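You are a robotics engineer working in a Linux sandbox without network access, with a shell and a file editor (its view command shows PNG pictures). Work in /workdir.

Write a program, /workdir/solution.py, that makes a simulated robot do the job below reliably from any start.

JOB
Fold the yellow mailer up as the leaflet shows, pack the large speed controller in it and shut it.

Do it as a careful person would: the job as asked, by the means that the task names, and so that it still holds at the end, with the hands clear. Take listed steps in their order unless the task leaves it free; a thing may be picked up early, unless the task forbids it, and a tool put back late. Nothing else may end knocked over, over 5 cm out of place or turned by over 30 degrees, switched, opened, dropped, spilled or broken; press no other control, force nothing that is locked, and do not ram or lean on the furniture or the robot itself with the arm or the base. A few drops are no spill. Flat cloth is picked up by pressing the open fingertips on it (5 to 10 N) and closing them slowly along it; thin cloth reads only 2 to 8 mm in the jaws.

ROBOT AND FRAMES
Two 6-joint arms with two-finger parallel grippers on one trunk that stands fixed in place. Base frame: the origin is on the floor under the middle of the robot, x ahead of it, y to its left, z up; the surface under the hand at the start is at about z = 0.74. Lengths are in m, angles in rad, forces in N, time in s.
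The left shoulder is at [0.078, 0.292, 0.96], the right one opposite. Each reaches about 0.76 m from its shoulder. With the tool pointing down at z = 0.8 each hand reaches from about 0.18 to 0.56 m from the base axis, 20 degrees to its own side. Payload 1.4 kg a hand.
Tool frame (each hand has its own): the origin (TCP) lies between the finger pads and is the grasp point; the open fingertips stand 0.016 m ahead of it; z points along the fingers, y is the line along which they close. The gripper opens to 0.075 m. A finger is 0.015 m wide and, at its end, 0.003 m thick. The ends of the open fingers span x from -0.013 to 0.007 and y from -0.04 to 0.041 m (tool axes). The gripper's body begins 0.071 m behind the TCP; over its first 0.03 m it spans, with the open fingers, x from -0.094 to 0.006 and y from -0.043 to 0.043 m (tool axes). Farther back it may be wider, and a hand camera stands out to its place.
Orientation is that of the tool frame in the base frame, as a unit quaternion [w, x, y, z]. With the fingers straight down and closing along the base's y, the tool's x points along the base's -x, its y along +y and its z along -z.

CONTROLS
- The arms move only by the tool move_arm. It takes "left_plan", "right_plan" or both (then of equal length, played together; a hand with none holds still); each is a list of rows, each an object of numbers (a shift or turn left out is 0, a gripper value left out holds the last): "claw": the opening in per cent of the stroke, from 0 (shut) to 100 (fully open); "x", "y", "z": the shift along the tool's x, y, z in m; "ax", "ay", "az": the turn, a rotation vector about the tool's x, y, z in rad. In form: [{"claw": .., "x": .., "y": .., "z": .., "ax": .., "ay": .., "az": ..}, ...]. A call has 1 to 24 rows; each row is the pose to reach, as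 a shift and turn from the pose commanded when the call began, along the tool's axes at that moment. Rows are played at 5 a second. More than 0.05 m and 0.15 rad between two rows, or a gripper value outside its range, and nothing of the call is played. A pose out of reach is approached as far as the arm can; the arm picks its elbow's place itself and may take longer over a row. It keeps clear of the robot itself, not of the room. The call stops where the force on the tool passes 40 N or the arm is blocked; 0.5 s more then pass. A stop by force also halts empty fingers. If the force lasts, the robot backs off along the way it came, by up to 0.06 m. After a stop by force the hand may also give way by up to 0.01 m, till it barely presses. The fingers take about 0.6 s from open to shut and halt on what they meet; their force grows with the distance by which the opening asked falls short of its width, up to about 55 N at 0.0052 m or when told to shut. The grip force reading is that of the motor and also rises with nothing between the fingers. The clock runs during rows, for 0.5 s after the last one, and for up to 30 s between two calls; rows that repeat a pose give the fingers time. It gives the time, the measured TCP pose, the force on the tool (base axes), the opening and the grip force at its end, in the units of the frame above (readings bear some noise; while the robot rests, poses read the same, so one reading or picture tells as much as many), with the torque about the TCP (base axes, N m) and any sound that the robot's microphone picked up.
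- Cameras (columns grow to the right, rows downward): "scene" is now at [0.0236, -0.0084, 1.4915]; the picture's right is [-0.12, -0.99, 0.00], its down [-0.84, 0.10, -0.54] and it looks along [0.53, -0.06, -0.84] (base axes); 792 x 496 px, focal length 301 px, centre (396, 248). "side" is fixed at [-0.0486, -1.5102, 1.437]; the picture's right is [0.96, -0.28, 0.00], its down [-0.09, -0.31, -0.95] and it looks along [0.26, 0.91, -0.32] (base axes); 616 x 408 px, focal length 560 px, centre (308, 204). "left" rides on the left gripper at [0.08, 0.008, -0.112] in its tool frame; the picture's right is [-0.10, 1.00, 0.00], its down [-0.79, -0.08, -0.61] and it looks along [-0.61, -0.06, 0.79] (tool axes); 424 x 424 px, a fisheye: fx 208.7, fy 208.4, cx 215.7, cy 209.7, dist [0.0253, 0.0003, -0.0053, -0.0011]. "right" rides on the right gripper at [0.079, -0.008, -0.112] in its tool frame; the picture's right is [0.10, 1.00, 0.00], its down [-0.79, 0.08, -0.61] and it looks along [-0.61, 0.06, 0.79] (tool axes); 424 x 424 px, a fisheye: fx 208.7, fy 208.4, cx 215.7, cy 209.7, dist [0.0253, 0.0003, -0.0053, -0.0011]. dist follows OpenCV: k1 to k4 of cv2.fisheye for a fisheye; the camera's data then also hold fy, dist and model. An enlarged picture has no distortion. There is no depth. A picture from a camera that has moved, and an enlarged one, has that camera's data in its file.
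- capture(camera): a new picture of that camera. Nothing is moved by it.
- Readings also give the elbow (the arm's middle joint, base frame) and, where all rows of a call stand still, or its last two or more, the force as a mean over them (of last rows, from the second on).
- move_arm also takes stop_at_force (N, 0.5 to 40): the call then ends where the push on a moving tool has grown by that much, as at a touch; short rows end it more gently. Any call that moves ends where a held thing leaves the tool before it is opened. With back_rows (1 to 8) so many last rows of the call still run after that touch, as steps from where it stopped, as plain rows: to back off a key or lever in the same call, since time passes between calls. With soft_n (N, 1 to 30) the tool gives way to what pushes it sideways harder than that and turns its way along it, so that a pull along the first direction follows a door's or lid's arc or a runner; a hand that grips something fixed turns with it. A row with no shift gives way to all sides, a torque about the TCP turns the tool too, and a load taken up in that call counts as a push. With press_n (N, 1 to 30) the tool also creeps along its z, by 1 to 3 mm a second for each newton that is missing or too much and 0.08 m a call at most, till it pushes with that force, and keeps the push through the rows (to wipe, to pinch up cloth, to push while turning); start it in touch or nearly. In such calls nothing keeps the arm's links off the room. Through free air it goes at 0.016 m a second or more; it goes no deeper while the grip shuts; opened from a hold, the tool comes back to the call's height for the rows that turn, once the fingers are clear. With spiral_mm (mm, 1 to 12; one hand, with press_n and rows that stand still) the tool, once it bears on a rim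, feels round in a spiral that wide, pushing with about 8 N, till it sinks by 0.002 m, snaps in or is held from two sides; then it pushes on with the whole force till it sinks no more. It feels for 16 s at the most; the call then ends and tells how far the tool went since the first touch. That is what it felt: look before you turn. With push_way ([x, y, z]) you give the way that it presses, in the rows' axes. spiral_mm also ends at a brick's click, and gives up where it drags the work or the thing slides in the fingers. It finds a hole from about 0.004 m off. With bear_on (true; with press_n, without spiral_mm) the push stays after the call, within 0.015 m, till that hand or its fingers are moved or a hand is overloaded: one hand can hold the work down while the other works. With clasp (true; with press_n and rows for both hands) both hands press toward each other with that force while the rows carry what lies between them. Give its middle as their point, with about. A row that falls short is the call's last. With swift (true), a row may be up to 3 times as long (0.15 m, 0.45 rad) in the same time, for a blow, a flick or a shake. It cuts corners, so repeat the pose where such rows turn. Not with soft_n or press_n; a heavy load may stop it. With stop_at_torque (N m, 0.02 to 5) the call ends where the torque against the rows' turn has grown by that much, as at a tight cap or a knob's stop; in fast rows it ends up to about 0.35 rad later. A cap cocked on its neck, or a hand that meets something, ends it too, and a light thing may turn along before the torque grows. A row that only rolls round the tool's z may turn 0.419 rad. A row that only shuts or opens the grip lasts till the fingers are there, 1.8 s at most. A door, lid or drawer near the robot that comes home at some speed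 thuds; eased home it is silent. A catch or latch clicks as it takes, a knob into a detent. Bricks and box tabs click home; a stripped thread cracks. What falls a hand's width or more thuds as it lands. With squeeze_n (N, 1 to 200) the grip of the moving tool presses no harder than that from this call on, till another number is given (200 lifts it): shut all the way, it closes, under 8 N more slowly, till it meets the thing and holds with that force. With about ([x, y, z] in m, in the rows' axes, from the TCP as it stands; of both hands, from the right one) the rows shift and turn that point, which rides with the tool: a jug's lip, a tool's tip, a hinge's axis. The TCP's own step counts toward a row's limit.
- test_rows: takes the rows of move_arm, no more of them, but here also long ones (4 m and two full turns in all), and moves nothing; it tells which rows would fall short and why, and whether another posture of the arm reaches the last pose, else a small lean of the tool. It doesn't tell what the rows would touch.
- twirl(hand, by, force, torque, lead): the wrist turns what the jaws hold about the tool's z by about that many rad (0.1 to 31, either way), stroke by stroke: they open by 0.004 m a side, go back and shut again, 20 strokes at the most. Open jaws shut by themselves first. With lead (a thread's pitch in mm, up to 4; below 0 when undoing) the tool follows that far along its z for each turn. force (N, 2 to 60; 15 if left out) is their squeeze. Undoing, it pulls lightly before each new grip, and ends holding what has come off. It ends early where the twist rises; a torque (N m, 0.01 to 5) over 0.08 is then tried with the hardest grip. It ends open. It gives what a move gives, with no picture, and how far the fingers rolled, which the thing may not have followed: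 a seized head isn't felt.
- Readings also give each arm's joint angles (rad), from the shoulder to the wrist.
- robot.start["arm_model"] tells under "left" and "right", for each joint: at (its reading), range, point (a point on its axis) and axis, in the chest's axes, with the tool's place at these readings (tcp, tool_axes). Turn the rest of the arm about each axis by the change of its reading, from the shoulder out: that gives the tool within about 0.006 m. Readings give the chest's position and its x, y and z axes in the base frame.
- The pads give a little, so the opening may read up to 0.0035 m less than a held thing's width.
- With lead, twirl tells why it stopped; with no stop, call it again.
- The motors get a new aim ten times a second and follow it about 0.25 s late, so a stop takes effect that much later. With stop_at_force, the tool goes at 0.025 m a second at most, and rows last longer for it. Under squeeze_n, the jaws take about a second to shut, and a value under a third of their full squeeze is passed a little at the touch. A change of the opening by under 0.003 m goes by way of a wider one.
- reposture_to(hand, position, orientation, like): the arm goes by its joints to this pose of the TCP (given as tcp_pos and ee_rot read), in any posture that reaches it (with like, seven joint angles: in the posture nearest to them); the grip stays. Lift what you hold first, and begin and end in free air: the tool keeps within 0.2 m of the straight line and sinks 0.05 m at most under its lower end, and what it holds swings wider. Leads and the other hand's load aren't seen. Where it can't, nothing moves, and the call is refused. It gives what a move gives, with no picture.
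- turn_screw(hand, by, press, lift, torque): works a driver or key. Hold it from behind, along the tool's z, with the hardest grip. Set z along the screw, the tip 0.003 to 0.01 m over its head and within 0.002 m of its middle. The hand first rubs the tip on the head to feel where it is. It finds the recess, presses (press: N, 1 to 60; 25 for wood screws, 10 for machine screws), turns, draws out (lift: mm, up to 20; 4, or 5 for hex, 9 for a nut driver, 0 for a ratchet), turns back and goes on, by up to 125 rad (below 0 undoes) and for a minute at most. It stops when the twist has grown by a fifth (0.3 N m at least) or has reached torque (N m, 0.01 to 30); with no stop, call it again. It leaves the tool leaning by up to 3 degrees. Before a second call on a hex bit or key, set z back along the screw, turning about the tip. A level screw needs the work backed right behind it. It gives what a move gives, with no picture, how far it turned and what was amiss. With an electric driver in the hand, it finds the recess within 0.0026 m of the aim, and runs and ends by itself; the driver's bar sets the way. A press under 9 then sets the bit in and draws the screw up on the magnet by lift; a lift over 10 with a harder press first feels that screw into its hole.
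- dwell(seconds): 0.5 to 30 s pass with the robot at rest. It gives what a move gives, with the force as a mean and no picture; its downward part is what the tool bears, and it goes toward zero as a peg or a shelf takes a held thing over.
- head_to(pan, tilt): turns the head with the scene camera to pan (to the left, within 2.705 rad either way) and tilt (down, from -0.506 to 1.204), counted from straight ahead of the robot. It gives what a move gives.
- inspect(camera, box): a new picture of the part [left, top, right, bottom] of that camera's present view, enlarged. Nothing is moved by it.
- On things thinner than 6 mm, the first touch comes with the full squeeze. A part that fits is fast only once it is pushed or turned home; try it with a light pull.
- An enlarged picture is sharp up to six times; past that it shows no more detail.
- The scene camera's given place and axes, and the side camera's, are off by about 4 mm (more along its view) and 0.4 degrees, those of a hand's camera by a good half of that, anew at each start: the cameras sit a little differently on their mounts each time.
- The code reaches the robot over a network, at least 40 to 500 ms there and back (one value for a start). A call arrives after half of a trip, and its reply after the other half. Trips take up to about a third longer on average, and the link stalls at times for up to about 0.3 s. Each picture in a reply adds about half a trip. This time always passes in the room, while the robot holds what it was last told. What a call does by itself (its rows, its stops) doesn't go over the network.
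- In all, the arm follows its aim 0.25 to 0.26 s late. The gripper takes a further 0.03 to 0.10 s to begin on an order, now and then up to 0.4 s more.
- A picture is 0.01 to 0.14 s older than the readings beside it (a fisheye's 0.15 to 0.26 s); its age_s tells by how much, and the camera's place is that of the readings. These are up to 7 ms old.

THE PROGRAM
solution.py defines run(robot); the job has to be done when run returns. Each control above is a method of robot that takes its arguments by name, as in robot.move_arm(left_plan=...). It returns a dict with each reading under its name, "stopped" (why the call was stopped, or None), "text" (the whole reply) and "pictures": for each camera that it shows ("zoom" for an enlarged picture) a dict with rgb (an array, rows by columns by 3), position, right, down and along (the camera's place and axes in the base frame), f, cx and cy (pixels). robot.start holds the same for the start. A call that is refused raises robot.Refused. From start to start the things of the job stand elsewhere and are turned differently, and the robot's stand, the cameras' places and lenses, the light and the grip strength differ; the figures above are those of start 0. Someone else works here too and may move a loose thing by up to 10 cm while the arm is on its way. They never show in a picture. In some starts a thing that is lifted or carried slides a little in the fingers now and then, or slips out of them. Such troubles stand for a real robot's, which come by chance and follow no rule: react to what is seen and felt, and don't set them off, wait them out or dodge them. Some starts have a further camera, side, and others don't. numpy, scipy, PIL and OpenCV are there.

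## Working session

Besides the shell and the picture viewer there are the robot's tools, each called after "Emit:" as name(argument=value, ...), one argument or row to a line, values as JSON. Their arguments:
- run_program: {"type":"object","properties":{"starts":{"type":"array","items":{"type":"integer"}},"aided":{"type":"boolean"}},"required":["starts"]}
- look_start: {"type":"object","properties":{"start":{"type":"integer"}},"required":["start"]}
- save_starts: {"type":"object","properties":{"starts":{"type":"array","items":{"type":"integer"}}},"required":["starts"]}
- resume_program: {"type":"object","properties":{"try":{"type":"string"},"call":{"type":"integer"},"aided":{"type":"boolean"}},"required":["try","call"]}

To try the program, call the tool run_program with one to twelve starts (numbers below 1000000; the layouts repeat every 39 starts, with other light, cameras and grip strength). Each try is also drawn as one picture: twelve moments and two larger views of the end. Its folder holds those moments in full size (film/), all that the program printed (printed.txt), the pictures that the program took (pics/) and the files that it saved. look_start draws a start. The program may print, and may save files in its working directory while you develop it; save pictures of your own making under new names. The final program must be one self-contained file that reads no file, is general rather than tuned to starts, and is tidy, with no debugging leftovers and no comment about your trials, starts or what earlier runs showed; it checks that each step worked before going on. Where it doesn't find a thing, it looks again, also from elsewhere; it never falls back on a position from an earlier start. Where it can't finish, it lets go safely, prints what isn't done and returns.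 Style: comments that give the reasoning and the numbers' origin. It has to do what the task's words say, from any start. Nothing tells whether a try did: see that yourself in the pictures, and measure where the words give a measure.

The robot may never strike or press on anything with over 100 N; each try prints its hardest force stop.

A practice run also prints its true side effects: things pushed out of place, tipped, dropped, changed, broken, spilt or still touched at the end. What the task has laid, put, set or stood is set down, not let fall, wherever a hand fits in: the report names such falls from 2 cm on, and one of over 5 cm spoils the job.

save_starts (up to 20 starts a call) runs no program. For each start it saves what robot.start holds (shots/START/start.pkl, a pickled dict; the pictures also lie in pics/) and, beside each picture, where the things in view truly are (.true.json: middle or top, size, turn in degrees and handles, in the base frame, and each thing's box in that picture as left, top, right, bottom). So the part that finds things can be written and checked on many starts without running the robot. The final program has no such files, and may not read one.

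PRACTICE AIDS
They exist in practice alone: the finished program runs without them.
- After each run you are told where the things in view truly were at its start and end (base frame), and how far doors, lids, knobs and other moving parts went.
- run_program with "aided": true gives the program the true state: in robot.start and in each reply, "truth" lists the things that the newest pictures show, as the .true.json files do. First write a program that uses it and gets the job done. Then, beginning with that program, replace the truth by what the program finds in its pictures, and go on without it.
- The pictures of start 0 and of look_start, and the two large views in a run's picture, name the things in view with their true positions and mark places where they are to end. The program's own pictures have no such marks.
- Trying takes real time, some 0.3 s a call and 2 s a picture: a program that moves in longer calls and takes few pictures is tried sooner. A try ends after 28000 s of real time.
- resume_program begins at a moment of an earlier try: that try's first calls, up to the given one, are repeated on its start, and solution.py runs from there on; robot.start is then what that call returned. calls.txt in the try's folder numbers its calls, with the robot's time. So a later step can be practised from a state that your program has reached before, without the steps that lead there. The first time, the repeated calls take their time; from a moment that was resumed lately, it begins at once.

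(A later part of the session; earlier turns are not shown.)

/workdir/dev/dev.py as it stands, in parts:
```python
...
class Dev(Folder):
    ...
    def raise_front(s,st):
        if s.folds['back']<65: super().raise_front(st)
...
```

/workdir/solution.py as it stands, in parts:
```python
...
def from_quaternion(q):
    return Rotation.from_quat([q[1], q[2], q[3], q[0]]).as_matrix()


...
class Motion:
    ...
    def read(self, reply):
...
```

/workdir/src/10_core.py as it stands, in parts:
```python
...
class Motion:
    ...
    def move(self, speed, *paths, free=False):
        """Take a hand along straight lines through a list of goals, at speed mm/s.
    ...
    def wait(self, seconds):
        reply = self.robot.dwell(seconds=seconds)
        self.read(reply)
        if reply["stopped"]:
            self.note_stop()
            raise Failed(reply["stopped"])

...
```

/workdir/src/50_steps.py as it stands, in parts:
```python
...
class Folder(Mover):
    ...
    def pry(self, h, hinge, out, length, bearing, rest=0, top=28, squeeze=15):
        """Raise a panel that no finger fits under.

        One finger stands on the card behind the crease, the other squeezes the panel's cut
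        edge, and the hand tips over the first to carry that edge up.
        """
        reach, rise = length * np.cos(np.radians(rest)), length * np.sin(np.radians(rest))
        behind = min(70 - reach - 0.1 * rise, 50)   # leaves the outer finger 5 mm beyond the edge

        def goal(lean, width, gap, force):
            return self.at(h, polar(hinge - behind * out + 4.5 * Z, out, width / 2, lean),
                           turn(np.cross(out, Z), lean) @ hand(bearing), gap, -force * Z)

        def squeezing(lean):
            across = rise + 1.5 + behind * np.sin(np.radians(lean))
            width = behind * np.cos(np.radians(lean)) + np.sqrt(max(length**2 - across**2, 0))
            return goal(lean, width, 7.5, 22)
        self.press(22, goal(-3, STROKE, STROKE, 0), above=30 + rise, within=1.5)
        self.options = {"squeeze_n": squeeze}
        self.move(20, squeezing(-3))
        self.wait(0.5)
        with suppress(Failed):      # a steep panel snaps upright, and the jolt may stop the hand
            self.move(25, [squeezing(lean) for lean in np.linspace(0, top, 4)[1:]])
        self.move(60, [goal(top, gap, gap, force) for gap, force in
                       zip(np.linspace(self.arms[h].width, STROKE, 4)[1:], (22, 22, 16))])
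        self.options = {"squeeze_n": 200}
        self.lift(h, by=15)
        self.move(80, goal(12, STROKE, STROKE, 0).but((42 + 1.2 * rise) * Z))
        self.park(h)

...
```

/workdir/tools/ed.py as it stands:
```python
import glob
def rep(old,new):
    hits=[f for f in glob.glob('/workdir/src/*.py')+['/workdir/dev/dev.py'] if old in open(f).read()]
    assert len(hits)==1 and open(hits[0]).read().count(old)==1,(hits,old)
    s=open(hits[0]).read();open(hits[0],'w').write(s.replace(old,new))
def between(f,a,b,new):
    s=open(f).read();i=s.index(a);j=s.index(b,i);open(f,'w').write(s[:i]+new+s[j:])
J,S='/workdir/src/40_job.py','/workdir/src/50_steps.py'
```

```bash
cd /workdir && cat src/10_core.py && cat tools/dry.py
```

```text
"""Fold the yellow roll-end mailer, pack the speed controller in it and shut it."""
import re
from contextlib import suppress
from functools import cache
from itertools import product

import cv2
import numpy as np
from scipy.ndimage import gaussian_filter1d
from scipy.optimize import least_squares
from scipy.spatial.transform import Rotation

MM = 1e-3
TABLE = 0.74            # height of the table top, from the robot's description
HANDS = ("left", "right")
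OTHER = {"left": "right", "right": "left"}
SIDE = {"left": -1, "right": 1}
STROKE = 75.0           # mm between the fully open fingers
X, Y, Z = np.eye(3)


class Failed(Exception):
    """A step that could not be done; the text says which."""


# ---------------------------------------------------------------- geometry

def unit(v):
    v = np.asarray(v, float)
    return v / (np.linalg.norm(v, axis=-1, keepdims=True) + 1e-12)


def skew(a):
    return np.array([[0, -a[2], a[1]], [a[2], 0, -a[0]], [-a[1], a[0], 0]])


def rot(vector):
    """Rotation matrix of a rotation vector."""
    return cv2.Rodrigues(np.asarray(vector, float))[0]


def rotvec(matrix):
    return Rotation.from_matrix(matrix).as_rotvec()


def turn(axis, degrees):
    return rot(np.asarray(axis) * np.radians(degrees))


def from_quaternion(q):
    return Rotation.from_quat([q[1], q[2], q[3], q[0]]).as_matrix()


def wrap(degrees):
    return (degrees + 180) % 360 - 180


# ---------------------------------------------------------------- one arm

JOINTS = [0, 1, 3, 4, 5, 6]             # the third of the seven readings is a dummy
TIP = np.array([0, 0, 16 * MM])         # the fingertips' end in the tool frame
# Joint servo stiffness (N m/rad): the wrist is much softer than the rest.
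STIFFNESS = np.array([80., 80, 80, 10, 10, 10])
# How far (rad) a joint trails its command through friction, going up and going down, and
# how much more per N m that it bears.  Typical readings; each arm refines them from its own.
TRAIL = np.array([[6.5, 6, 2, 17, 19, 13], [6.5, 10, 9, 16, 18, 14]]) * MM
TRAIL_PER_LOAD = np.array([0, 2.3, 2.3, 0, 0, 0]) * MM
WRIST_LAG = np.array([0, 0, 0, 0.4, 0.4, 0.4])  # rows by which a joint lags behind the others
# Typical difference between a joint and its motor's reading: sag per N m of weight,
# wind-up per rad of trail, and play (rad).  Calibration adds what differs from these.
SAG = np.array([0, 1, 1, 15, 15, 15]) * MM
WIND_UP = -np.array([0.1, 0.08, 0.05, 0.15, 0.15, 0.15])
PLAY = -np.array([2.3, 0, 0, 1, 1.5, 2.5]) * MM
PLAY_TRAIL = np.array([2.5, 2.5, 2.5, 5, 5, 5]) * MM
MIN_ELBOW = 0.55        # the elbow is straight at 0.24 rad, and the arm erratic near there


def winding(trail):
    """The trail that counts for wind-up: in the wrist, only a fifth of what exceeds friction."""
    return trail - np.repeat([0, 0.8], 3) * (trail - np.clip(trail, -0.03, 0.03))


class Arm:
    """Kinematics of one arm and a learnt correction from its readings to its true pose.

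    Poses are those of the fingertips' end.  "Joints" without more said are free of
    wind-up and play: what the motors would read if they pushed neither way.
    """

    def __init__(self, start, name):
        self.name = name
        model = start["arm_model"][name]
        axes, origin = np.array(start["chest axes"]).T, np.array(start["chest position"])
        self.q0 = np.array(model["at"])[JOINTS]
        self.limits = np.array(model["range"])[JOINTS] + [0.07, -0.07]  # room for the lead
        self.limits[2, 0] = MIN_ELBOW
        self.points = np.array(model["point"])[JOINTS] @ axes.T + origin
        self.axes = unit(np.array(model["axis"])[JOINTS] @ axes.T)
        self.R0 = rot(rotvec(axes @ np.array(model["tool_axes"]).T))
        self.p0 = axes @ np.array(model["tcp"]) + origin + self.R0 @ TIP
        camera = Picture(start["pictures"][name])
        self.mount = self.R0.T @ (camera.p - self.p0), self.R0.T @ camera.R
        self.reading = self.q0.copy()
        self.command = self.q0.copy()
        self.stopped = False        # since a stop, the command is known only roughly
        self.trail = TRAIL.copy()
        self.gap = STROKE
        self.width = start[name + "_width"] / MM
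        self.force = np.zeros(3)
        self.sightings = []
        self.errors = np.zeros(self.error_terms(self.q0, np.zeros(6))[2].shape[1])
        self.goal = Goal(name, *self.pose(), self.gap)

    def chain(self, q):
        """Nominal tip pose, Jacobian and joint places at the joint angles q."""
        R, t = np.eye(3), np.zeros(3)
        axes, points = np.empty((6, 3)), np.empty((6, 3))
        for i in range(6):
            axes[i], points[i] = R @ self.axes[i], R @ self.points[i] + t
            R = R @ rot(self.axes[i] * (q[i] - self.q0[i]))
            t = points[i] - R @ self.points[i]
        p = R @ self.p0 + t
        return p, R @ self.R0, np.vstack([np.cross(axes, p - points).T, axes.T]), points

    @staticmethod
    def weight(p, R, J, at):
        """The torque (N m) of the arm's weight on each joint, from what chain gives."""
        masses = ((1.5, (at[1] + at[2]) / 2), (1.0, (at[2] + at[3]) / 2), (0.45, at[4]),
                  (0.4, at[5]), (0.7, p + R @ [-0.044, 0, -0.105]))     # kg, rough guesses
        weight = np.zeros(6)
        for link, (mass, place) in enumerate(masses, start=2):
            moments = np.cross(place - at[:link], -9.81 * mass * Z)
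            weight[:link] += np.sum(moments * J[3:, :link].T, axis=1)
        return weight

    def lead(self, q, way, push):
        """How far the command must lie from q to overcome friction this way and to push."""
        p, R, J, at = self.chain(q)
        load = J[:3].T @ push / STIFFNESS
        # The robot counts as blocked when some 0.14 m or 0.45 rad off its command.
        load /= max(1, np.linalg.norm(J[:3] @ load) / 0.105, np.linalg.norm(J[3:] @ load) / 0.33)
        borne = np.abs(load * STIFFNESS - self.weight(p, R, J, at))
        return load + way * (np.where(way > 0, *self.trail) + TRAIL_PER_LOAD * borne)

    def error_terms(self, q, trail):
        """The expected pose at readings q, and how each unknown error would shift it.

        Columns are scaled to the size that each error may have: the camera's mount (six
        columns, which move the camera alone), the joints' zeros, the arm's foot, the two
        long links, and the joints' sag, wind-up and play.
        """
        p, R, J, at = self.chain(q)
        weight = self.weight(p, R, J, at)
        play, trail = np.tanh(trail / PLAY_TRAIL), winding(trail)
        shift = J @ (SAG * weight + WIND_UP * trail + PLAY * play)
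        nil = np.zeros((3, 3))
        terms = np.hstack([
            np.block([[R * 2.2 * MM, skew(R @ self.mount[0]) @ R * 0.004], [nil, R * 0.004]]),
            J * [0.015, 0.015, 0.015, 0.04, 0.04, 0.04],
            np.block([[np.eye(3) * 0.01, -skew(p - at[0]) * 0.01], [nil, np.eye(3) * 0.01]]),
            np.vstack([np.diff(at[1:4], axis=0).T * 0.005, nil[:, :2]]),
            J * weight * SAG * 0.5, J * trail * 0.05, J * play * PLAY * 0.5])
        return p + shift[:3], rot(shift[3:]) @ R, terms, J

    def true_pose(self, q, trail=np.zeros(6)):
        p, R, terms, J = self.error_terms(q, trail)
        shift = terms[:, 6:] @ self.errors[6:]
        return p + shift[:3], rot(shift[3:]) @ R, J

    def pose(self):
        """Where the fingertips are now."""
        return self.true_pose(self.reading, self.command - self.reading)[:2]

    def camera_pose(self):
        p, R, terms, _ = self.error_terms(self.reading, self.command - self.reading)
        shift = terms @ self.errors
        R = rot(shift[3:]) @ R
        return p + shift[:3] + R @ self.mount[0], R @ self.mount[1]

    def slack(self, trail):
        """By how much the joints differ from their readings at this trail."""
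        return ((WIND_UP + 0.05 * self.errors[-12:-6]) * winding(trail)
                + PLAY * (1 + 0.5 * self.errors[-6:]) * np.tanh(trail / PLAY_TRAIL))

    def joints(self):
        return self.reading + self.slack(self.command - self.reading)

    def learn(self, camera_p, camera_R):
        """Refine the errors with one measured pose of the hand's camera (ridge regression)."""
        p, R, terms, _ = self.error_terms(self.reading, self.command - self.reading)
        seen_R = camera_R @ self.mount[1].T
        miss = np.r_[camera_p - seen_R @ self.mount[0] - p, rotvec(seen_R @ R.T)]
        scale = 1 / np.repeat([0.6 * MM, 0.003], 3)     # scatter that the model leaves
        self.sightings.append((terms * scale[:, None], miss * scale))
        A, b = (np.concatenate(part) for part in zip(*self.sightings))
        self.errors = np.linalg.solve(A.T @ A + np.eye(A.shape[1]), A.T @ b)

    def solve(self, p, R, seed):
        """Joints that truly put the tips at (p, R), or None where there are none."""
        q = np.array(seed)
        for _ in range(30):
            now_p, now_R, J = self.true_pose(q)
            miss = np.r_[p - now_p, rotvec(R @ now_R.T)]
            step = np.linalg.solve(J.T @ J + 1e-6 * np.eye(6), J.T @ miss)
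            q += step * min(1, 0.4 / (np.abs(step).max() + 1e-12))
            if np.abs(miss).max() < 5e-4:
                inside = np.all(q > self.limits[:, 0]) and np.all(q < self.limits[:, 1])
                return q if inside else None
            q[2] = max(q[2], 0.35)
        return None

    def solve_nearly(self, p, R, seed):
        """The same, but with the hand up to 8 degrees off R where a joint is at its limit."""
        def miss(q):
            now_p, now_R, _ = self.true_pose(q)
            return np.r_[(now_p - p) / MM, rotvec(now_R @ R.T) / np.radians(8)]
        fit = least_squares(miss, np.clip(seed, *self.limits.T), bounds=self.limits.T, xtol=1e-4)
        return fit.x if np.linalg.norm(fit.fun) < 1 else None

    def wedging(self, q, way):
        """How much harder the tips bear down for each newton that holds them back on this way."""
        J = self.chain(q)[2][:3]
        give = J[2] / STIFFNESS @ J.T
        return give @ way / give[2]


class Goal:
    """A pose for a hand's fingertips, the gap (mm) between them and a force (N) to exert."""

    def __init__(self, hand, p, R, gap=0, push=(0, 0, 0)):
        self.hand, self.R, self.gap = hand, R, gap
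        self.p, self.push = np.array(p, float), np.array(push, float)

    def but(self, shift=(0, 0, 0), **changes):
        """The same goal, shifted by so many mm and with these fields changed."""
        return Goal(**{**vars(self), "p": self.p + np.asarray(shift) * MM, **changes})

    def toward(self, other, part):
        return other.but(p=self.p + part * (other.p - self.p),
                         R=rot(part * rotvec(other.R @ self.R.T)) @ self.R,
                         push=self.push + part * (other.push - self.push))


# ---------------------------------------------------------------- both arms in motion

class Motion:
    """Plays paths of the fingertips, leading each joint by its friction."""

    def __init__(self, robot):
        self.robot = robot
        self.arms = {name: Arm(robot.start, name) for name in HANDS}
        self.options = {}           # for the next call of move_arm
        self.heard = []
        self.carrying = False

    def reach(self, goal):
        arm = self.arms[goal.hand]
        return arm.solve(goal.p, goal.R, arm.joints())

    def must_reach(self, goal, seed=None):
        arm = self.arms[goal.hand]
        for solve in (arm.solve, arm.solve_nearly):
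            joints = solve(goal.p, goal.R, arm.joints() if seed is None else seed)
            if joints is not None:
                return joints
        raise Failed(f"the {goal.hand} hand cannot reach {goal.p.round(3).tolist()}")

    def move(self, speed, *paths, free=False):
        """Take a hand along straight lines through a list of goals, at speed mm/s.

        The paths of two hands have equally many goals and keep step.
        """
        paths = [[path] if isinstance(path, Goal) else path for path in paths]
        arms = [self.arms[path[0].hand] for path in paths]
        tracks = [[(arm.joints(), arm.goal)] for arm in arms]
        for goals in zip(*paths):
            legs = [(track[-1][1], goal) for track, goal in zip(tracks, goals)]
            # A turn counts as the way of a point 100 mm from the tips; rows last 0.2 s.
            rows = max(max(np.linalg.norm(b.p - a.p) / (0.2 * speed * MM),
                           np.linalg.norm(rotvec(b.R @ a.R.T)) / min(0.002 * speed, 0.12))
                       for a, b in legs)
            rows = max(1, int(np.ceil(rows - 0.1)))
            for track, (a, b) in zip(tracks, legs):
                for row in range(1, rows + 1):
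                    between = a.toward(b, row / rows)
                    track.append((self.must_reach(between, track[-1][0]), between))
        self.follow({arm.name: track[1:] for arm, track in zip(arms, tracks)}, free)

    def swing(self, *goals):
        """Take hands through free air to their goals, joint by joint."""
        ways = [(goal, self.arms[goal.hand].joints(), self.must_reach(goal)) for goal in goals]
        rows = 3 + int(max(np.linalg.norm(end - now) for _, now, end in ways) / 0.16)
        parts = (1 - np.cos(np.pi * np.arange(1, rows + 1) / rows)) / 2
        # The fingers close only when they are well away from what they may have been round.
        self.follow({goal.hand: [(now + part * (end - now), goal if part > 0.5 else
                                  goal.but(gap=max(goal.gap, self.arms[goal.hand].gap)))
                                 for part in parts] for goal, now, end in ways}, free=True)
        for goal in goals:
            arm = self.arms[goal.hand]
            if arm.stopped or np.linalg.norm(arm.pose()[0] - goal.p) > 15 * MM:
                self.restate_command(goal.hand)

    def grip(self, h, gap, **options):
        """Work the fingers alone."""
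        arm = self.arms[h]
        arm.goal = arm.goal.but(gap=gap)
        self.play({h: [(arm.command, gap)]}, **options)

    def wait(self, seconds):
        reply = self.robot.dwell(seconds=seconds)
        self.read(reply)
        if reply["stopped"]:
            self.note_stop()
            raise Failed(reply["stopped"])

    def note_stop(self):
        """A stop resets the commands of both arms, also of one that only holds."""
        for arm in self.arms.values():
            arm.command, arm.stopped = arm.reading.copy(), True
            arm.goal = Goal(arm.name, *arm.pose(), arm.gap)

    def restate_command(self, h):
        """Rows count from the last command, which a stop resets: give it again outright."""
        arm = self.arms[h]
        p, R = arm.chain(arm.command)[:2]
        try:
            self.read(self.robot.reposture_to(
                hand=h, position=(p - R @ TIP).tolist(),
                orientation=np.roll(Rotation.from_matrix(R).as_quat(), 1).tolist()))
            arm.stopped = False
        except self.robot.Refused:
            pass            # nothing has moved; the next swing tries again

    def settle(self, *hands, within=1.2):
        """Repeat the last goals till the tips are within so many mm of them."""
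        for _ in range(3):
            arms = [self.arms[h] for h in hands]
            off = [a.goal for a in arms if np.linalg.norm(a.pose()[0] - a.goal.p) > within * MM]
            if off:
                self.move(60, *off, free=True)

    def follow(self, tracks, free):
        """Turn joint tracks into commands that allow for friction and force, and play them.

        Where a track ends in free air, what it misses by corrects the arm's idea of friction.
        """
        plans, last_ways = {}, {}
        for h, track in tracks.items():
            arm = self.arms[h]
            # A first row takes up the slack; the last step is eased out and then held.
            track = [(arm.joints(), arm.goal.but(gap=track[0][1].gap))] + track
            track.insert(-1, (0.25 * track[-2][0] + 0.75 * track[-1][0], track[-1][1]))
            rates = np.gradient([q for q, _ in track], axis=0)
            ways = np.clip(rates / 0.0005, -1, 1)
            rates[[0, -1]] = 0
            plans[h] = []
            for (q, goal), way, rate in zip(track, ways, rates):
                lead = arm.lead(q, way, goal.push)
                plans[h].append((q + lead - arm.slack(lead) + WRIST_LAG * rate, goal.gap))
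            plans[h].append(plans[h][-1])
            arm.goal, last_ways[h] = track[-1][1], ways[-1]
        count = len(next(iter(plans.values())))
        for part in np.array_split(np.arange(count), -(-count // 24)):
            self.play({h: [plan[i] for i in part] for h, plan in plans.items()})
        for h, way in last_ways.items() if free else ():
            short = np.clip((tracks[h][-1][0] - self.arms[h].joints()) * way, -0.008, 0.008)
            self.arms[h].trail += 0.4 * short * [way == 1, way == -1]

    def play(self, plans, **options):
        """One call of move_arm with rows given as (commanded joints, gap)."""
        calls = {}
        for h, plan in plans.items():
            arm = self.arms[h]
            stations = [(*arm.chain(q)[:2], gap) for q, gap in [(arm.command, arm.gap), *plan]]
            p0, R0, _ = stations[0]
            calls[h + "_plan"] = rows = []
            for (last_p, last_R, last_gap), (p, R, gap) in zip(stations, stations[1:]):
                step = np.r_[R0.T @ (p - R @ TIP - p0) + TIP, rotvec(R0.T @ R)]
                rows.append(dict(zip(("x", "y", "z", "ax", "ay", "az"), map(float, step))))
                if gap != last_gap:
                    rows[-1]["claw"] = float(100 * gap / STROKE)
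                # Swift rows may turn by over 0.15 rad, which a change of lead can need.
                if (np.linalg.norm(rotvec(last_R.T @ R)) > 0.145
                        or np.linalg.norm(p - last_p) > 0.045):
                    options["swift"] = True
        reply = self.robot.move_arm(**calls, **options, **self.options)
        for h, plan in plans.items():
            self.arms[h].command, self.arms[h].gap = plan[-1]
        self.options = {}
        self.read(reply)
        # Near a joint's limit the robot may lean the tool by 3 degrees, which does no harm.
        leant = re.search(r"short by 0\.0(0[0-3])? m and 0\.0([0-5]\d?)? rad", reply["text"])
        for h in plans if leant else ():
            self.arms[h].stopped = True
        if reply["stopped"] or "out of reach" in reply["text"] and not leant:
            # Card that gives way between the fingers reads as a lost thing.
            if "held thing left" in str(reply["stopped"]) and not self.carrying:
                return self.play_on(plans, reply["stopped"])
            self.note_stop()
            raise Failed(reply["stopped"] or "a hand fell short")

    def play_on(self, plans, stop):
        """Play what a harmless stop has left of the plans."""
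        row = re.search(r"row (\d+)", stop)
        rest = {h: plan[int(row.group(1)) - 1 if row else -1:] or plan[-1:]
                for h, plan in plans.items()}
        count = len(next(iter(rest.values())))
        goals = [arm.goal for arm in self.arms.values()]
        for h, arm in self.arms.items():
            rest.setdefault(h, [(arm.command, arm.gap)] * count)
        self.note_stop()
        for goal in goals:
            self.arms[goal.hand].goal = goal
        self.ramp({h: plan[0] for h, plan in rest.items()})
        self.play(rest)

    def ramp(self, rows):
        """Bring the commands to these (joints, gap) in a few steps, however far off they are."""
        plans = {}
        for h, (q, gap) in rows.items():
            arm = self.arms[h]
            plans[h] = [(arm.command + part * (q - arm.command), gap) for part in (0.2, 0.6, 1)]
            arm.gap = -1        # a stop halts the fingers too, so they are told afresh
        self.play(plans)

    def read(self, reply):
        self.heard += re.findall(r"heard: (\w+)", reply["text"])
        for h, arm in self.arms.items():
            # The TCP's place is given ten times finer than the joint angles: use both.
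            q = np.array(reply[h + "_joint angles"])[JOINTS]
            p, R, J, _ = arm.chain(q)
            miss = np.array(reply[h + "_tcp_pos"]) + R @ TIP - p
            arm.reading = q + J[:3].T @ np.linalg.solve(J[:3] @ J[:3].T + 0.01 * np.eye(3), miss)
            arm.width = reply[h + "_width"] / MM
            arm.force = np.array(reply[h + "_contact_force"])
# offline kinematic dry run of the whole job: dry.py starts...
import sys,pickle,glob,json,traceback
from multiprocessing import Pool
src=''.join(open(f).read() for f in sorted(glob.glob('/workdir/src/*.py')));exec(src);exec(open('/workdir/tools/geom.py').read())
class FakeRobot:
    Refused=KeyError
    def __init__(s,st): s.start=st
    def __getattr__(s,n): return lambda **k: {'text':'heard: click'}
class Dry(Folder):
    def read(s,*a): pass
    def latch(s,h): super().latch(h);s.heard=['click']
    def find_blank(s): pass
    def find_controller(s): pass
    def hand_picture(s,h): return None
    def seen_lid(s): s.swing(s.at("left", (135, -15, 45), hand(360, 40), STROKE));s.ready("left");return 90
    def see(s,*a): pass
    def calibrate(s,h,n):
        super().calibrate(h,n);s.arms[h].sightings=[0]*s.n;s.out.append("FAILcal%d"%s.n) if s.n<4 else 0;s.n=0
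    def set_controller_down(s,g):
        super().set_controller_down(g);b=np.degrees(np.arctan2(g.R[1,0],g.R[0,0]));s.controller=Place(*(g.p-turn(Z,b)@X*.009)[:2],b)
        if not s.controller.near(s.place,50,180): s.out.append('ctl(%.2f,%.2f)'%(s.controller.x,s.controller.y))
    def slide(s,*a): super().slide(*a);s.out.append('s')
    def back_off(s): raise
    def grip(s,h,gap,**o):
        super().grip(h,gap,**o)
        if o: s.arms[h].width=46
    def play(s,plans,**o):
        for i in range(len(next(iter(plans.values())))):
            for h in plans: s.arms[h].command,s.arms[h].gap=plans[h][i];s.arms[h].width=46 if s.carrying and h=='right' else s.arms[h].gap
            if i%3==0:
                P={h:cloud(*a.chain(a.command)[:2],a.width)[::3] for h,a in s.arms.items()};Lk={h:links(a,a.command) for h,a in s.arms.items()}
                s.note('keep',min(cKDTree(Lk['left']).query(Lk['right'])[0].min()-105,*[cKDTree(Lk[h]).query(P[OTHER[h]])[0].min()-55 for h in HANDS]),5)
                s.note('deck',min(deck(P[h]).min() for h in HANDS)-10,3)
    def note(s,kind,v,lim):
        if v<lim: k=kind+':'+s.where;s.bad[k]=min(s.bad.get(k,999),v)
    def follow(s,tracks,*a,**k):
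        fr=[f for f in traceback.extract_stack() if f.filename=='<string>' and f.name not in('move','swing','follow','press','lift','settle','work')][-1];s.where='%s%d'%(fr.name,fr.lineno)
        super().follow(tracks,False);n=len(next(iter(tracks.values())))
        for i in list(range(0,n,3))+[n-1]:
            for h in tracks: s.arms[h].reading=tracks[h][i][0];s.arms[h].width=46 if s.carrying and h=='right' else tracks[h][i][1].gap
            P={h:cloud(*a.true_pose(a.reading)[:2],a.width) for h,a in s.arms.items()}
            s.note('hands',cKDTree(P['left']).query(P['right'][::2],distance_upper_bound=30)[0].min(),8)
            for h in tracks:
                a=s.arms[h];s.note('lim',100*np.abs(a.limits-a.reading[:,None]).min(),4)
                s.note('table',P[h][gripper(a.width)[0][:,2]<-30,2].min()-740,8)
                s.env.append((s.where,h,(P[h][::9]-s.place.origin*1000).astype('i2')))
def one(n):
    global fit_camera,fit_controller
    st=pickle.load(open(f'/workdir/shots/{n}/start.pkl','rb'));d=json.load(open(f'/workdir/shots/{n}/pics/000_scene.true.json'));d=d if isinstance(d,list) else d['things'];T={t['name']:t for t in d}
    j=Dry(FakeRobot(st));j.bad={};j.out=[];j.env=[];j.n=0;j.scene=Picture(st['pictures']['scene'])
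    f=glob.glob(f'/workdir/tables/{n}.pkl')
    if f: vars(j.scene).update(pickle.load(open(f[0],'rb'))['pic']);j.scene.rgb=np.float32(j.scene.rgb)
    j.place,j.controller=[Place(*T[k]['centre'][:2],T[k]['yaw']) for k in('yellow mailer','large speed controller')]
    def fit_camera(*a): j.n+=1;return 0
    fit_controller=lambda *a:j.controller
    if not f:
        old=j.survey
        def sv(): old();j.table.far[:]=j.table.near+.42;j.table.taken[:]=(j.table.grid[...,1]<j.table.right-.08)|(j.table.grid[...,0]<j.table.near)
        j.survey=sv
    try: j.do_job()
    except Failed as e: j.out.append('FAIL %s %s'%(e,['%s%d'%(f.name,f.lineno) for f in traceback.extract_tb(e.__traceback__) if f.filename=='<string>'][-4:-1]))
    return n,j.out,j.bad,j.env,['%.2f,%.2f'%(p.x,p.y) for p in j.stations()[:2]]
if __name__=='__main__':
    R=Pool().map(one,[int(a) for a in sys.argv[1:]] or range(39));B={}
    for n,out,bad,env,st in R:
        if any('FAIL' in o for o in out) or sys.argv[1:]: print(n,*st,*out,end='; ')
        for k,v in bad.items(): B.setdefault(k,[]).append((round(v),n))
    print()
    for k,v in B.items(): print(k,len(v),sorted(v)[:3])
    pickle.dump([r[3] for r in R[:4]],open('/tmp/env.pkl','wb'))
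```

```bash
cd /workdir && sed -n 585,640p src/50_steps.py && grep -n "self.wait" src/*.py && cat src/60_run.py && grep -n "def ensure" -A45 src/40_job.py
```

```text
        def look():
            lid = self.seen_lid()
            if lid:
                self.folds.update(lid=lid, flap=178 - lid)
                self.see()
                self.folds["lid"] = lid
            else:
                self.folds.update(lid=45, flap=60)
                self.see([{"lid": lid, "flap": flap}
                          for lid in range(-6, 59, 4) for flap in range(30, 100, 8)])
        self.ensure("shut the lid", lambda: self.folds["lid"] > 85, step, look, 4)

    def do_job(self):
        self.survey()
        back, front, rest = self.stations()
        self.lay_out(back, [front, rest])
        self.loosen_back()
        for h in HANDS:
            self.loosen(h)
        self.lift_back()
        self.shift(front)
        self.raise_front()
        self.shift(back)
        self.fold_back()
        self.shift(rest)
        for fold in (self.fold_ears, self.fold_side, self.fold_wing):
            self.find_controller()
            self.clear_controller([], [self.place])
            for h in ("right", "left"):
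                fold(h)
        self.pack()
        self.fold_flap()
        self.shut()
        self.park()
src/50_steps.py:63:        self.wait(0.5)
src/50_steps.py:106:        self.wait(4)        # the crease goes on setting for a few seconds
src/50_steps.py:239:        self.wait(2)
src/50_steps.py:276:        self.wait(2)
src/50_steps.py:411:            self.wait(2)
src/50_steps.py:482:            self.wait(2)
src/50_steps.py:581:            self.wait(20)       # so long does the lid's crease go on setting


def run(robot):
    folder = Folder(robot)
    try:
        folder.do_job()
        print("The mailer is folded, the speed controller is in it and the lid is shut.")
    except (Failed, robot.Refused) as error:
        print(f"The mailer is not packed and shut: {error}.")
        with suppress(Failed, robot.Refused):
            folder.back_off()
194:    def ensure(self, what, done, step, look, tries=3):
195-        """Do a step and look at the outcome, again if need be, till it is done."""
196-        trouble = "it did not stay so"
197-        for _ in range(tries):
198-            if done():
199-                return
200-            try:
201-                step()
202-            except (Failed, self.robot.Refused) as error:
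203-                trouble = error
204-                self.back_off()
205-            look()
206-        if not done():
207-            raise Failed(f"could not {what}: {trouble}")
208-
209-
210-# ---------------------------------------------------------------- making room
211-
212-# Places on the flat blank (mm) where a fingertip has card all round, by the length of the panel.
213-# A panel rubs on the table at its corners: the longer it is, the worse one finger turns it.
214-SPOTS = [(np.array([side * x, y, 6]), length) for length, xs, ys in (
215-    (48, [100], (-75, 75)), (90, [92], [160]), (100, (110, 167), (-24, 0, 24)),
216-    (160, (18, 55), (-78, -25, 25, 78, 130, 180))) for side, x, y in product((-1, 1), xs, ys)]
217-# Round the mailer, the hands and their cameras come lower than the controller's top in here.
218-ELBOW_ROOM = np.array([(0, -200, 0), (380, -200, 0), (380, 60, 0), (300, 110, 0), (0, 110, 0)])
219-# Corners of a hand's body and camera (mm, from the fingertips, in the tool's axes).
220-HAND_CORNERS = np.array([(x, side * y, z) for side in (-1, 1) for x, y, z in
221-                         ((6, 63, -78), (-94, 63, -78), (100, 20, -120), (80, 20, -152))])
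222-
223-
224-class Mover(Bench):
225-    """Slides the mailer and carries the controller."""
226-
227-    def reach_low(self, goal, room):
228-        """Joints for a goal by the table, if the hand can come down to it clear of the deck.
229-
230-        The arms stand on a deck that reaches to z = 0.89 m, and the robot keeps its hands
231-        ahead of x = 0.18 m there.  It judges that by its readings, so this does too.
232-        """
233-        q = self.reach(goal)
234-        if q is None or self.reach(goal.but(65 * Z)) is None:
235-            return None
236-        p, R = self.arms[goal.hand].chain(q)[:2]
237-        x, _, z = (p + HAND_CORNERS * MM @ R.T).T
238-        return q if np.all((x > 0.18 + room * MM) | (z > 0.92)) else None
239-
```

```bash
cd /workdir && PYTHONPATH=tools python3 - <<'E'
from ed import *
rep("        self.raise_front()\n","        self.raise_front(front)\n")
rep("""        self.move(20, squeezing(-3))
        self.wait(0.5)
        with suppress(Failed):      # a steep panel snaps upright, and the jolt may stop the hand
""","""        with suppress(Failed):      # a steep panel snaps upright, and the jolt may stop the hand
            self.move(20, squeezing(-3))
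            self.wait(0.5)
""")
E
sed -i "s/{'text':'heard: click'}/{'text':'heard: click','stopped':None}/" tools/dry.py && time python3 tools/dry.py 3 17 22; cat src/20_vision.py
```

```text
3 0.30,0.07 0.35,0.07 ctl(0.58,-0.25) s s s s s; 17 0.31,0.07 0.35,0.07 ctl(0.34,-0.16) ctl(0.58,-0.22) s s s s; 22 0.35,0.07 0.37,0.07 ctl(0.58,-0.10) s s s s s; 
lim:park1100 2 [(1, 3), (2, 17)]
lim:set_controller_down1308 1 [(1, 17)]


# ---------------------------------------------------------------- pictures

class Picture:
    """A picture with its camera: place p, axes R (columns right, down, along) and lens."""

    def __init__(self, data):
        self.rgb = np.asarray(data["rgb"], np.float32)
        self.p = np.array(data["position"], float)
        self.R = rot(rotvec(np.column_stack([data["right"], data["down"], data["along"]])))
        self.focal = np.array([data["f"], data.get("fy", data["f"])])
        self.centre = np.array([data["cx"], data["cy"]]) - 0.5     # pixel centres are whole
        self.dist = data["dist"] if data.get("model") == "fisheye" else None
        self.size = np.array(self.rgb.shape[1::-1])

    def project(self, points, nudge=None):
        """Pixels of base-frame points; nudge shifts and turns the camera first."""
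        p, R = (self.p, self.R) if nudge is None else (self.p + nudge[:3], rot(nudge[3:]) @ self.R)
        local = (np.asarray(points) - p) @ R
        across, depth = local[..., :2], local[..., 2:]
        if self.dist is None:
            return self.centre + self.focal * across / np.maximum(depth, 1e-3)
        radius = np.linalg.norm(across, axis=-1, keepdims=True) + 1e-12
        angle = np.arctan2(radius, depth)
        bent = angle * np.polyval([*self.dist[::-1], 1], np.minimum(angle, 1.4) ** 2)
        return self.centre + self.focal * across * bent / radius

    def sample(self, pixels):
        """Colours at a grid of pixels; black outside the picture."""
        return cv2.remap(self.rgb, pixels.astype(np.float32), None, cv2.INTER_LINEAR)

    @cache
    def shades(self, step):
        """Every step-th pixel: nil off the card, and from 0.5 for black to 1.5 for lit card."""
        rgb = cv2.blur(self.rgb, (step | 1,) * 2)[::step, ::step]
        red = rgb[..., 0] * is_yellow(rgb)
        return (red > 0) * (0.5 + red / (np.percentile(red, 98) + 1))

    def nudge(self, nudge):
        self.p, self.R = self.p + nudge[:3], rot(nudge[3:]) @ self.R


def is_yellow(rgb):
    """Card is far poorer in blue than the beige table; in deep shade it turns brown."""
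    r, g, b = np.moveaxis(rgb, -1, 0)
    return (g - b > 0.33 * r) & (g > 0.55 * r - 6) & (g < 1.02 * r) & (r > 28)


class Place:
    """Where a thing lies on the table: base-frame x, y (m) and turn (degrees).

    Points in the thing's own frame are in mm, with z up from the table.
    """

    def __init__(self, x, y, yaw=0):
        self.x, self.y, self.yaw = x, y, wrap(yaw)
        self.origin, self.R = np.array([x, y, TABLE]), turn(Z, yaw)

    def to_base(self, points):
        return np.asarray(points) * MM @ self.R.T + self.origin

    def to_own(self, points):
        return (np.asarray(points) - self.origin) @ self.R / MM

    def near(self, other, mm, degrees):
        return (np.linalg.norm(self.origin - other.origin) < mm * MM
                and abs(wrap(self.yaw - other.yaw)) <= degrees)


MIDDLE = Place(0.4, 0)      # of the part of the table that the hands reach


def top_view(picture, around, reach, cell):
    """The table from above, reach mm each way; rows run along the base's x, columns its y."""
    steps = np.arange(-(reach // cell), reach // cell + 1) * cell * MM
    grid = around.origin + steps[:, None, None] * X + steps[:, None] * Y
    return picture.sample(picture.project(grid)), grid


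def cast(eye, points):
    """Where the rays from eye through these points meet the table."""
    return eye + (points - eye) * (TABLE - eye[2]) / (points - eye)[:, 2:]


def silhouette(eye, parts, around, reach, cell):
    """What convex parts (base-frame corners) hide of the table from eye, as in top_view."""
    half = int(reach // cell)
    mask = np.zeros((2 * half + 1,) * 2, np.uint8)
    for corners in parts:
        cells = (cast(eye, corners) - around.origin)[:, 1::-1] / (cell * MM) + half
        cv2.fillConvexPoly(mask, cv2.convexHull(np.int32(cells * 16)), 1, shift=4)
    return mask


def grow(mask, cells):
    return cv2.dilate(np.uint8(mask), cv2.getStructuringElement(cv2.MORPH_ELLIPSE,
                                                                (2 * int(cells) + 1,) * 2))


def match_silhouette(picture, coloured, parts, around, yaws, reach, cell):
    """Slide and turn a thing over the table till it best covers the pixels of its colour.

    Gives the share of its silhouette that matches, and its place.
    """
    turned = {yaw: [Place(around.x, around.y, yaw).to_base(part) for part in parts] for yaw in yaws}
    corners = np.vstack([np.vstack(parts) for parts in turned.values()])
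    size = np.abs(cast(picture.p, corners) - around.origin).max() / MM + 5 * cell
    view, grid = top_view(picture, around, reach + size, cell)
    wanted, half = np.float32(coloured(view)), int(size // cell)
    matches = []
    for yaw in yaws:
        shape = silhouette(picture.p, turned[yaw], around, size, cell)
        # The colour counts for a match inside the silhouette, and against it just outside.
        pattern = 2 * np.float32(shape) - grow(shape, 4)
        _, score, _, (col, row) = cv2.minMaxLoc(cv2.matchTemplate(wanted, pattern, cv2.TM_CCORR))
        matches.append((score / shape.sum(), Place(*grid[row + half, col + half, :2], yaw)))
    return max(matches, key=lambda match: match[0])


# ---------------------------------------------------------------- the flat blank

# The mailer's frame: origin on the table under the middle of its floor, x toward its right
# wall, y toward the lid, z up; in mm.  Half of the outline, measured on an enlarged picture.
CARD = 3.0
HALF_OUTLINE = [
    (0, -93.7), (5.3, -95), (9.3, -99), (10.7, -104.4), (80, -104.4), (80, -102.8),
    (102.5, -100.8), (126.9, -86.9), (126.9, -58.7), (123.2, -55), (80, -55), (80, -51.5),
    (83.3, -51.5), (89, -52.9), (136.3, -52.9), (136.3, -48.6), (143.1, -48.6), (193.7, -45.7),
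    (193.7, -10.5), (196.2, -8.5), (196.2, 8.5), (193.7, 10.5), (193.7, 45.7), (143.1, 48.6),
    (136.3, 48.6), (136.3, 52.9), (89, 52.9), (83.3, 51.5), (80, 51.5), (80, 55), (123.2, 55),
    (126.9, 58.7), (126.9, 86.9), (102.5, 100.8), (80, 102.8), (80, 104.4), (72.4, 104.4),
    (72.4, 108), (80, 109), (87, 112.3), (94, 117.6), (101.5, 125.8), (109.3, 136.9),
    (115.8, 149.3), (115.8, 182.5), (72.4, 198), (72.4, 204.3), (67.3, 204.3), (67.3, 229.5),
    (65.5, 238), (60.7, 245.3), (53.8, 249.9), (45.2, 251.5)]
OUTLINE = np.array(HALF_OUTLINE + [(-x, y) for x, y in HALF_OUTLINE[:0:-1]], np.float32)


def outline_samples():
    """Points on the flat blank's upper edge that border on open table, and their normals."""
    points, normals = [], []
    for a, b in zip(OUTLINE, np.roll(OUTLINE, -1, axis=0)):
        length, along = np.linalg.norm(b - a), unit(b - a)
        out = np.array([along[1], -along[0]])
        for s in np.linspace(2.5, length - 2.5, int(length / 3)) if length > 6 else ():
            p = a + s * along
            on_tab = abs(p[0]) > 190 and abs(p[1]) < 13
            if not on_tab and all(cv2.pointPolygonTest(OUTLINE, tuple(p + out * d), False) < 0
                                  for d in (1, 3, 6, 9)):
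                points.append([*p, CARD])
                normals.append([*out, 0])
    return np.array(points), np.array(normals)


RIM_POINTS, RIM_NORMALS = outline_samples()


def find_rim(picture, place, reach):
    """Look across the expected outline, reach pixels each way, for yellow giving way to table.

    Gives which samples were found, their pixels and the directions looked along.
    """
    pixels = picture.project(place.to_base(RIM_POINTS))
    along = picture.project(place.to_base(RIM_POINTS + 0.1 * np.cross(Z, RIM_NORMALS))) - pixels
    out = unit(np.column_stack([-along[:, 1], along[:, 0]]))
    steps = np.arange(-reach - 4, reach + 4.1, 0.5)
    r, g, b = np.moveaxis(picture.sample(pixels[:, None] + steps[:, None] * out[:, None]), -1, 0)
    beige = (r[:, -1] > 60) & (g[:, -1] - b[:, -1] < 0.3 * r[:, -1])
    if beige.sum() < 10:
        return np.zeros(len(pixels), bool), pixels, out
    # This mix of green and blue is nil on the table and on anything dark.
    yellow = g - np.median(g[beige, -1] / (b[beige, -1] + 1)) * b
    share = yellow / (r + 8)
    drop = -gaussian_filter1d(yellow, 2, axis=1, order=1)
    fits = ((np.roll(share, 7, 1) > 0.22) & (np.roll(share, -7, 1) < 0.15)
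            & (np.roll(r, -7, 1) > 0.5 * np.roll(r, 7, 1)))
    at = 8 + (drop * fits)[:, 8:-8].argmax(axis=1)
    rows = np.arange(len(at))
    before, peak, after = (drop[rows, at + i] for i in (-1, 0, 1))
    found = fits[rows, at] & (peak > 1.5) & (peak >= before) & (peak >= after)
    fine = np.clip(0.5 * (before - after) / (before - 2 * peak + after - 1e-9), -1, 1)
    return found, pixels + (steps[at] + 0.5 * fine)[:, None] * out, out


def fit_camera(picture, place, reaches):
    """Correct a hand camera's pose from the flat blank; gives how many samples agree."""
    points = place.to_base(RIM_POINTS)
    for reach in reaches:
        found, pixels, out = find_rim(picture, place, reach)

        def misses(nudge):
            off = np.sum((picture.project(points, nudge) - pixels) * out, axis=1)[found]
            return np.r_[off, nudge * reach * [5, 5, 5, 1, 1, 1]]
        fit = least_squares(misses, np.zeros(6), loss="cauchy", f_scale=reach / 8)
        picture.nudge(fit.x)
    return int(np.sum(np.abs(fit.fun[:-6]) < 0.7))


def fit_blank(picture, place, reaches, free_camera=False):
    """Refine the flat blank's place in a scene picture; gives it and the share that agrees.

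    With free_camera, the blank's known size and shape also correct the camera's pose, within
    its stated error of 4 mm and 0.4 degrees.
    """
    doubt = np.repeat([5 * MM, 0.007], 3) * free_camera
    given = picture.p, picture.R
    x = np.r_[place.x, place.y, place.yaw, np.zeros(6)]
    for reach in reaches:
        found, pixels, out = find_rim(picture, place, reach)
        picture.p, picture.R = given

        def misses(x):
            seen = picture.project(Place(*x[:3]).to_base(RIM_POINTS), x[3:] * doubt)
            return np.r_[np.sum((seen - pixels) * out, axis=1)[found], np.tile(x[3:] * 0.1, 25)]
        fit = least_squares(misses, x, loss="cauchy", f_scale=max(reach / 8, 0.5), x_scale="jac")
        x, place = fit.x, Place(*fit.x[:3])
        picture.nudge(x[3:] * doubt)
    return place, np.sum(np.abs(fit.fun[:-150]) < 1) / len(found)
real	0m18.773s
user	0m27.320s
sys	0m0.315s
```

```bash
cd /workdir && cat src/*.py > solution.py && wc solution.py && awk 'length>100{print FILENAME": "FNR}' solution.py; python3 - <<'E'
import ast,re,collections
src=open('/workdir/solution.py').read()
t=ast.parse(src)
names=set()
for n in ast.walk(t):
    if isinstance(n,(ast.FunctionDef,ast.ClassDef)): names.add(n.name)
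for n in t.body:
    if isinstance(n,ast.Assign):
        for x in ast.walk(n.targets[0]):
            if isinstance(x,ast.Name): names.add(x.id)
    if isinstance(n,(ast.Import,ast.ImportFrom)):
        for a in n.names: names.add((a.asname or a.name).split('.')[0])
for k in sorted(names):
    if len(re.findall(r'\b'+k+r'\b',src))<2: print('unused',k)
E
python3 -m pyflakes solution.py 2>&1 | head; grep -n "print(\|open(\|truth\|start [0-9]\|trial" solution.py
```

```text
  2041  13065 103212 solution.py
unused from_quaternion
python3.13: No module named pyflakes
2037:        print("The mailer is folded, the speed controller is in it and the lid is shut.")
2039:        print(f"The mailer is not packed and shut: {error}.")
```

```bash
cd /workdir && grep -ln from_quaternion dev/*.py tools/*.py; PYTHONPATH=tools python3 - <<'E'
from ed import *
rep('''def from_quaternion(q):
    return Rotation.from_quat([q[1], q[2], q[3], q[0]]).as_matrix()


''','')
E
grep -n from_quaternion dev/dev.py; cat src/*.py > solution.py && python3 -c "import solution"
```

```text
(no output)
```

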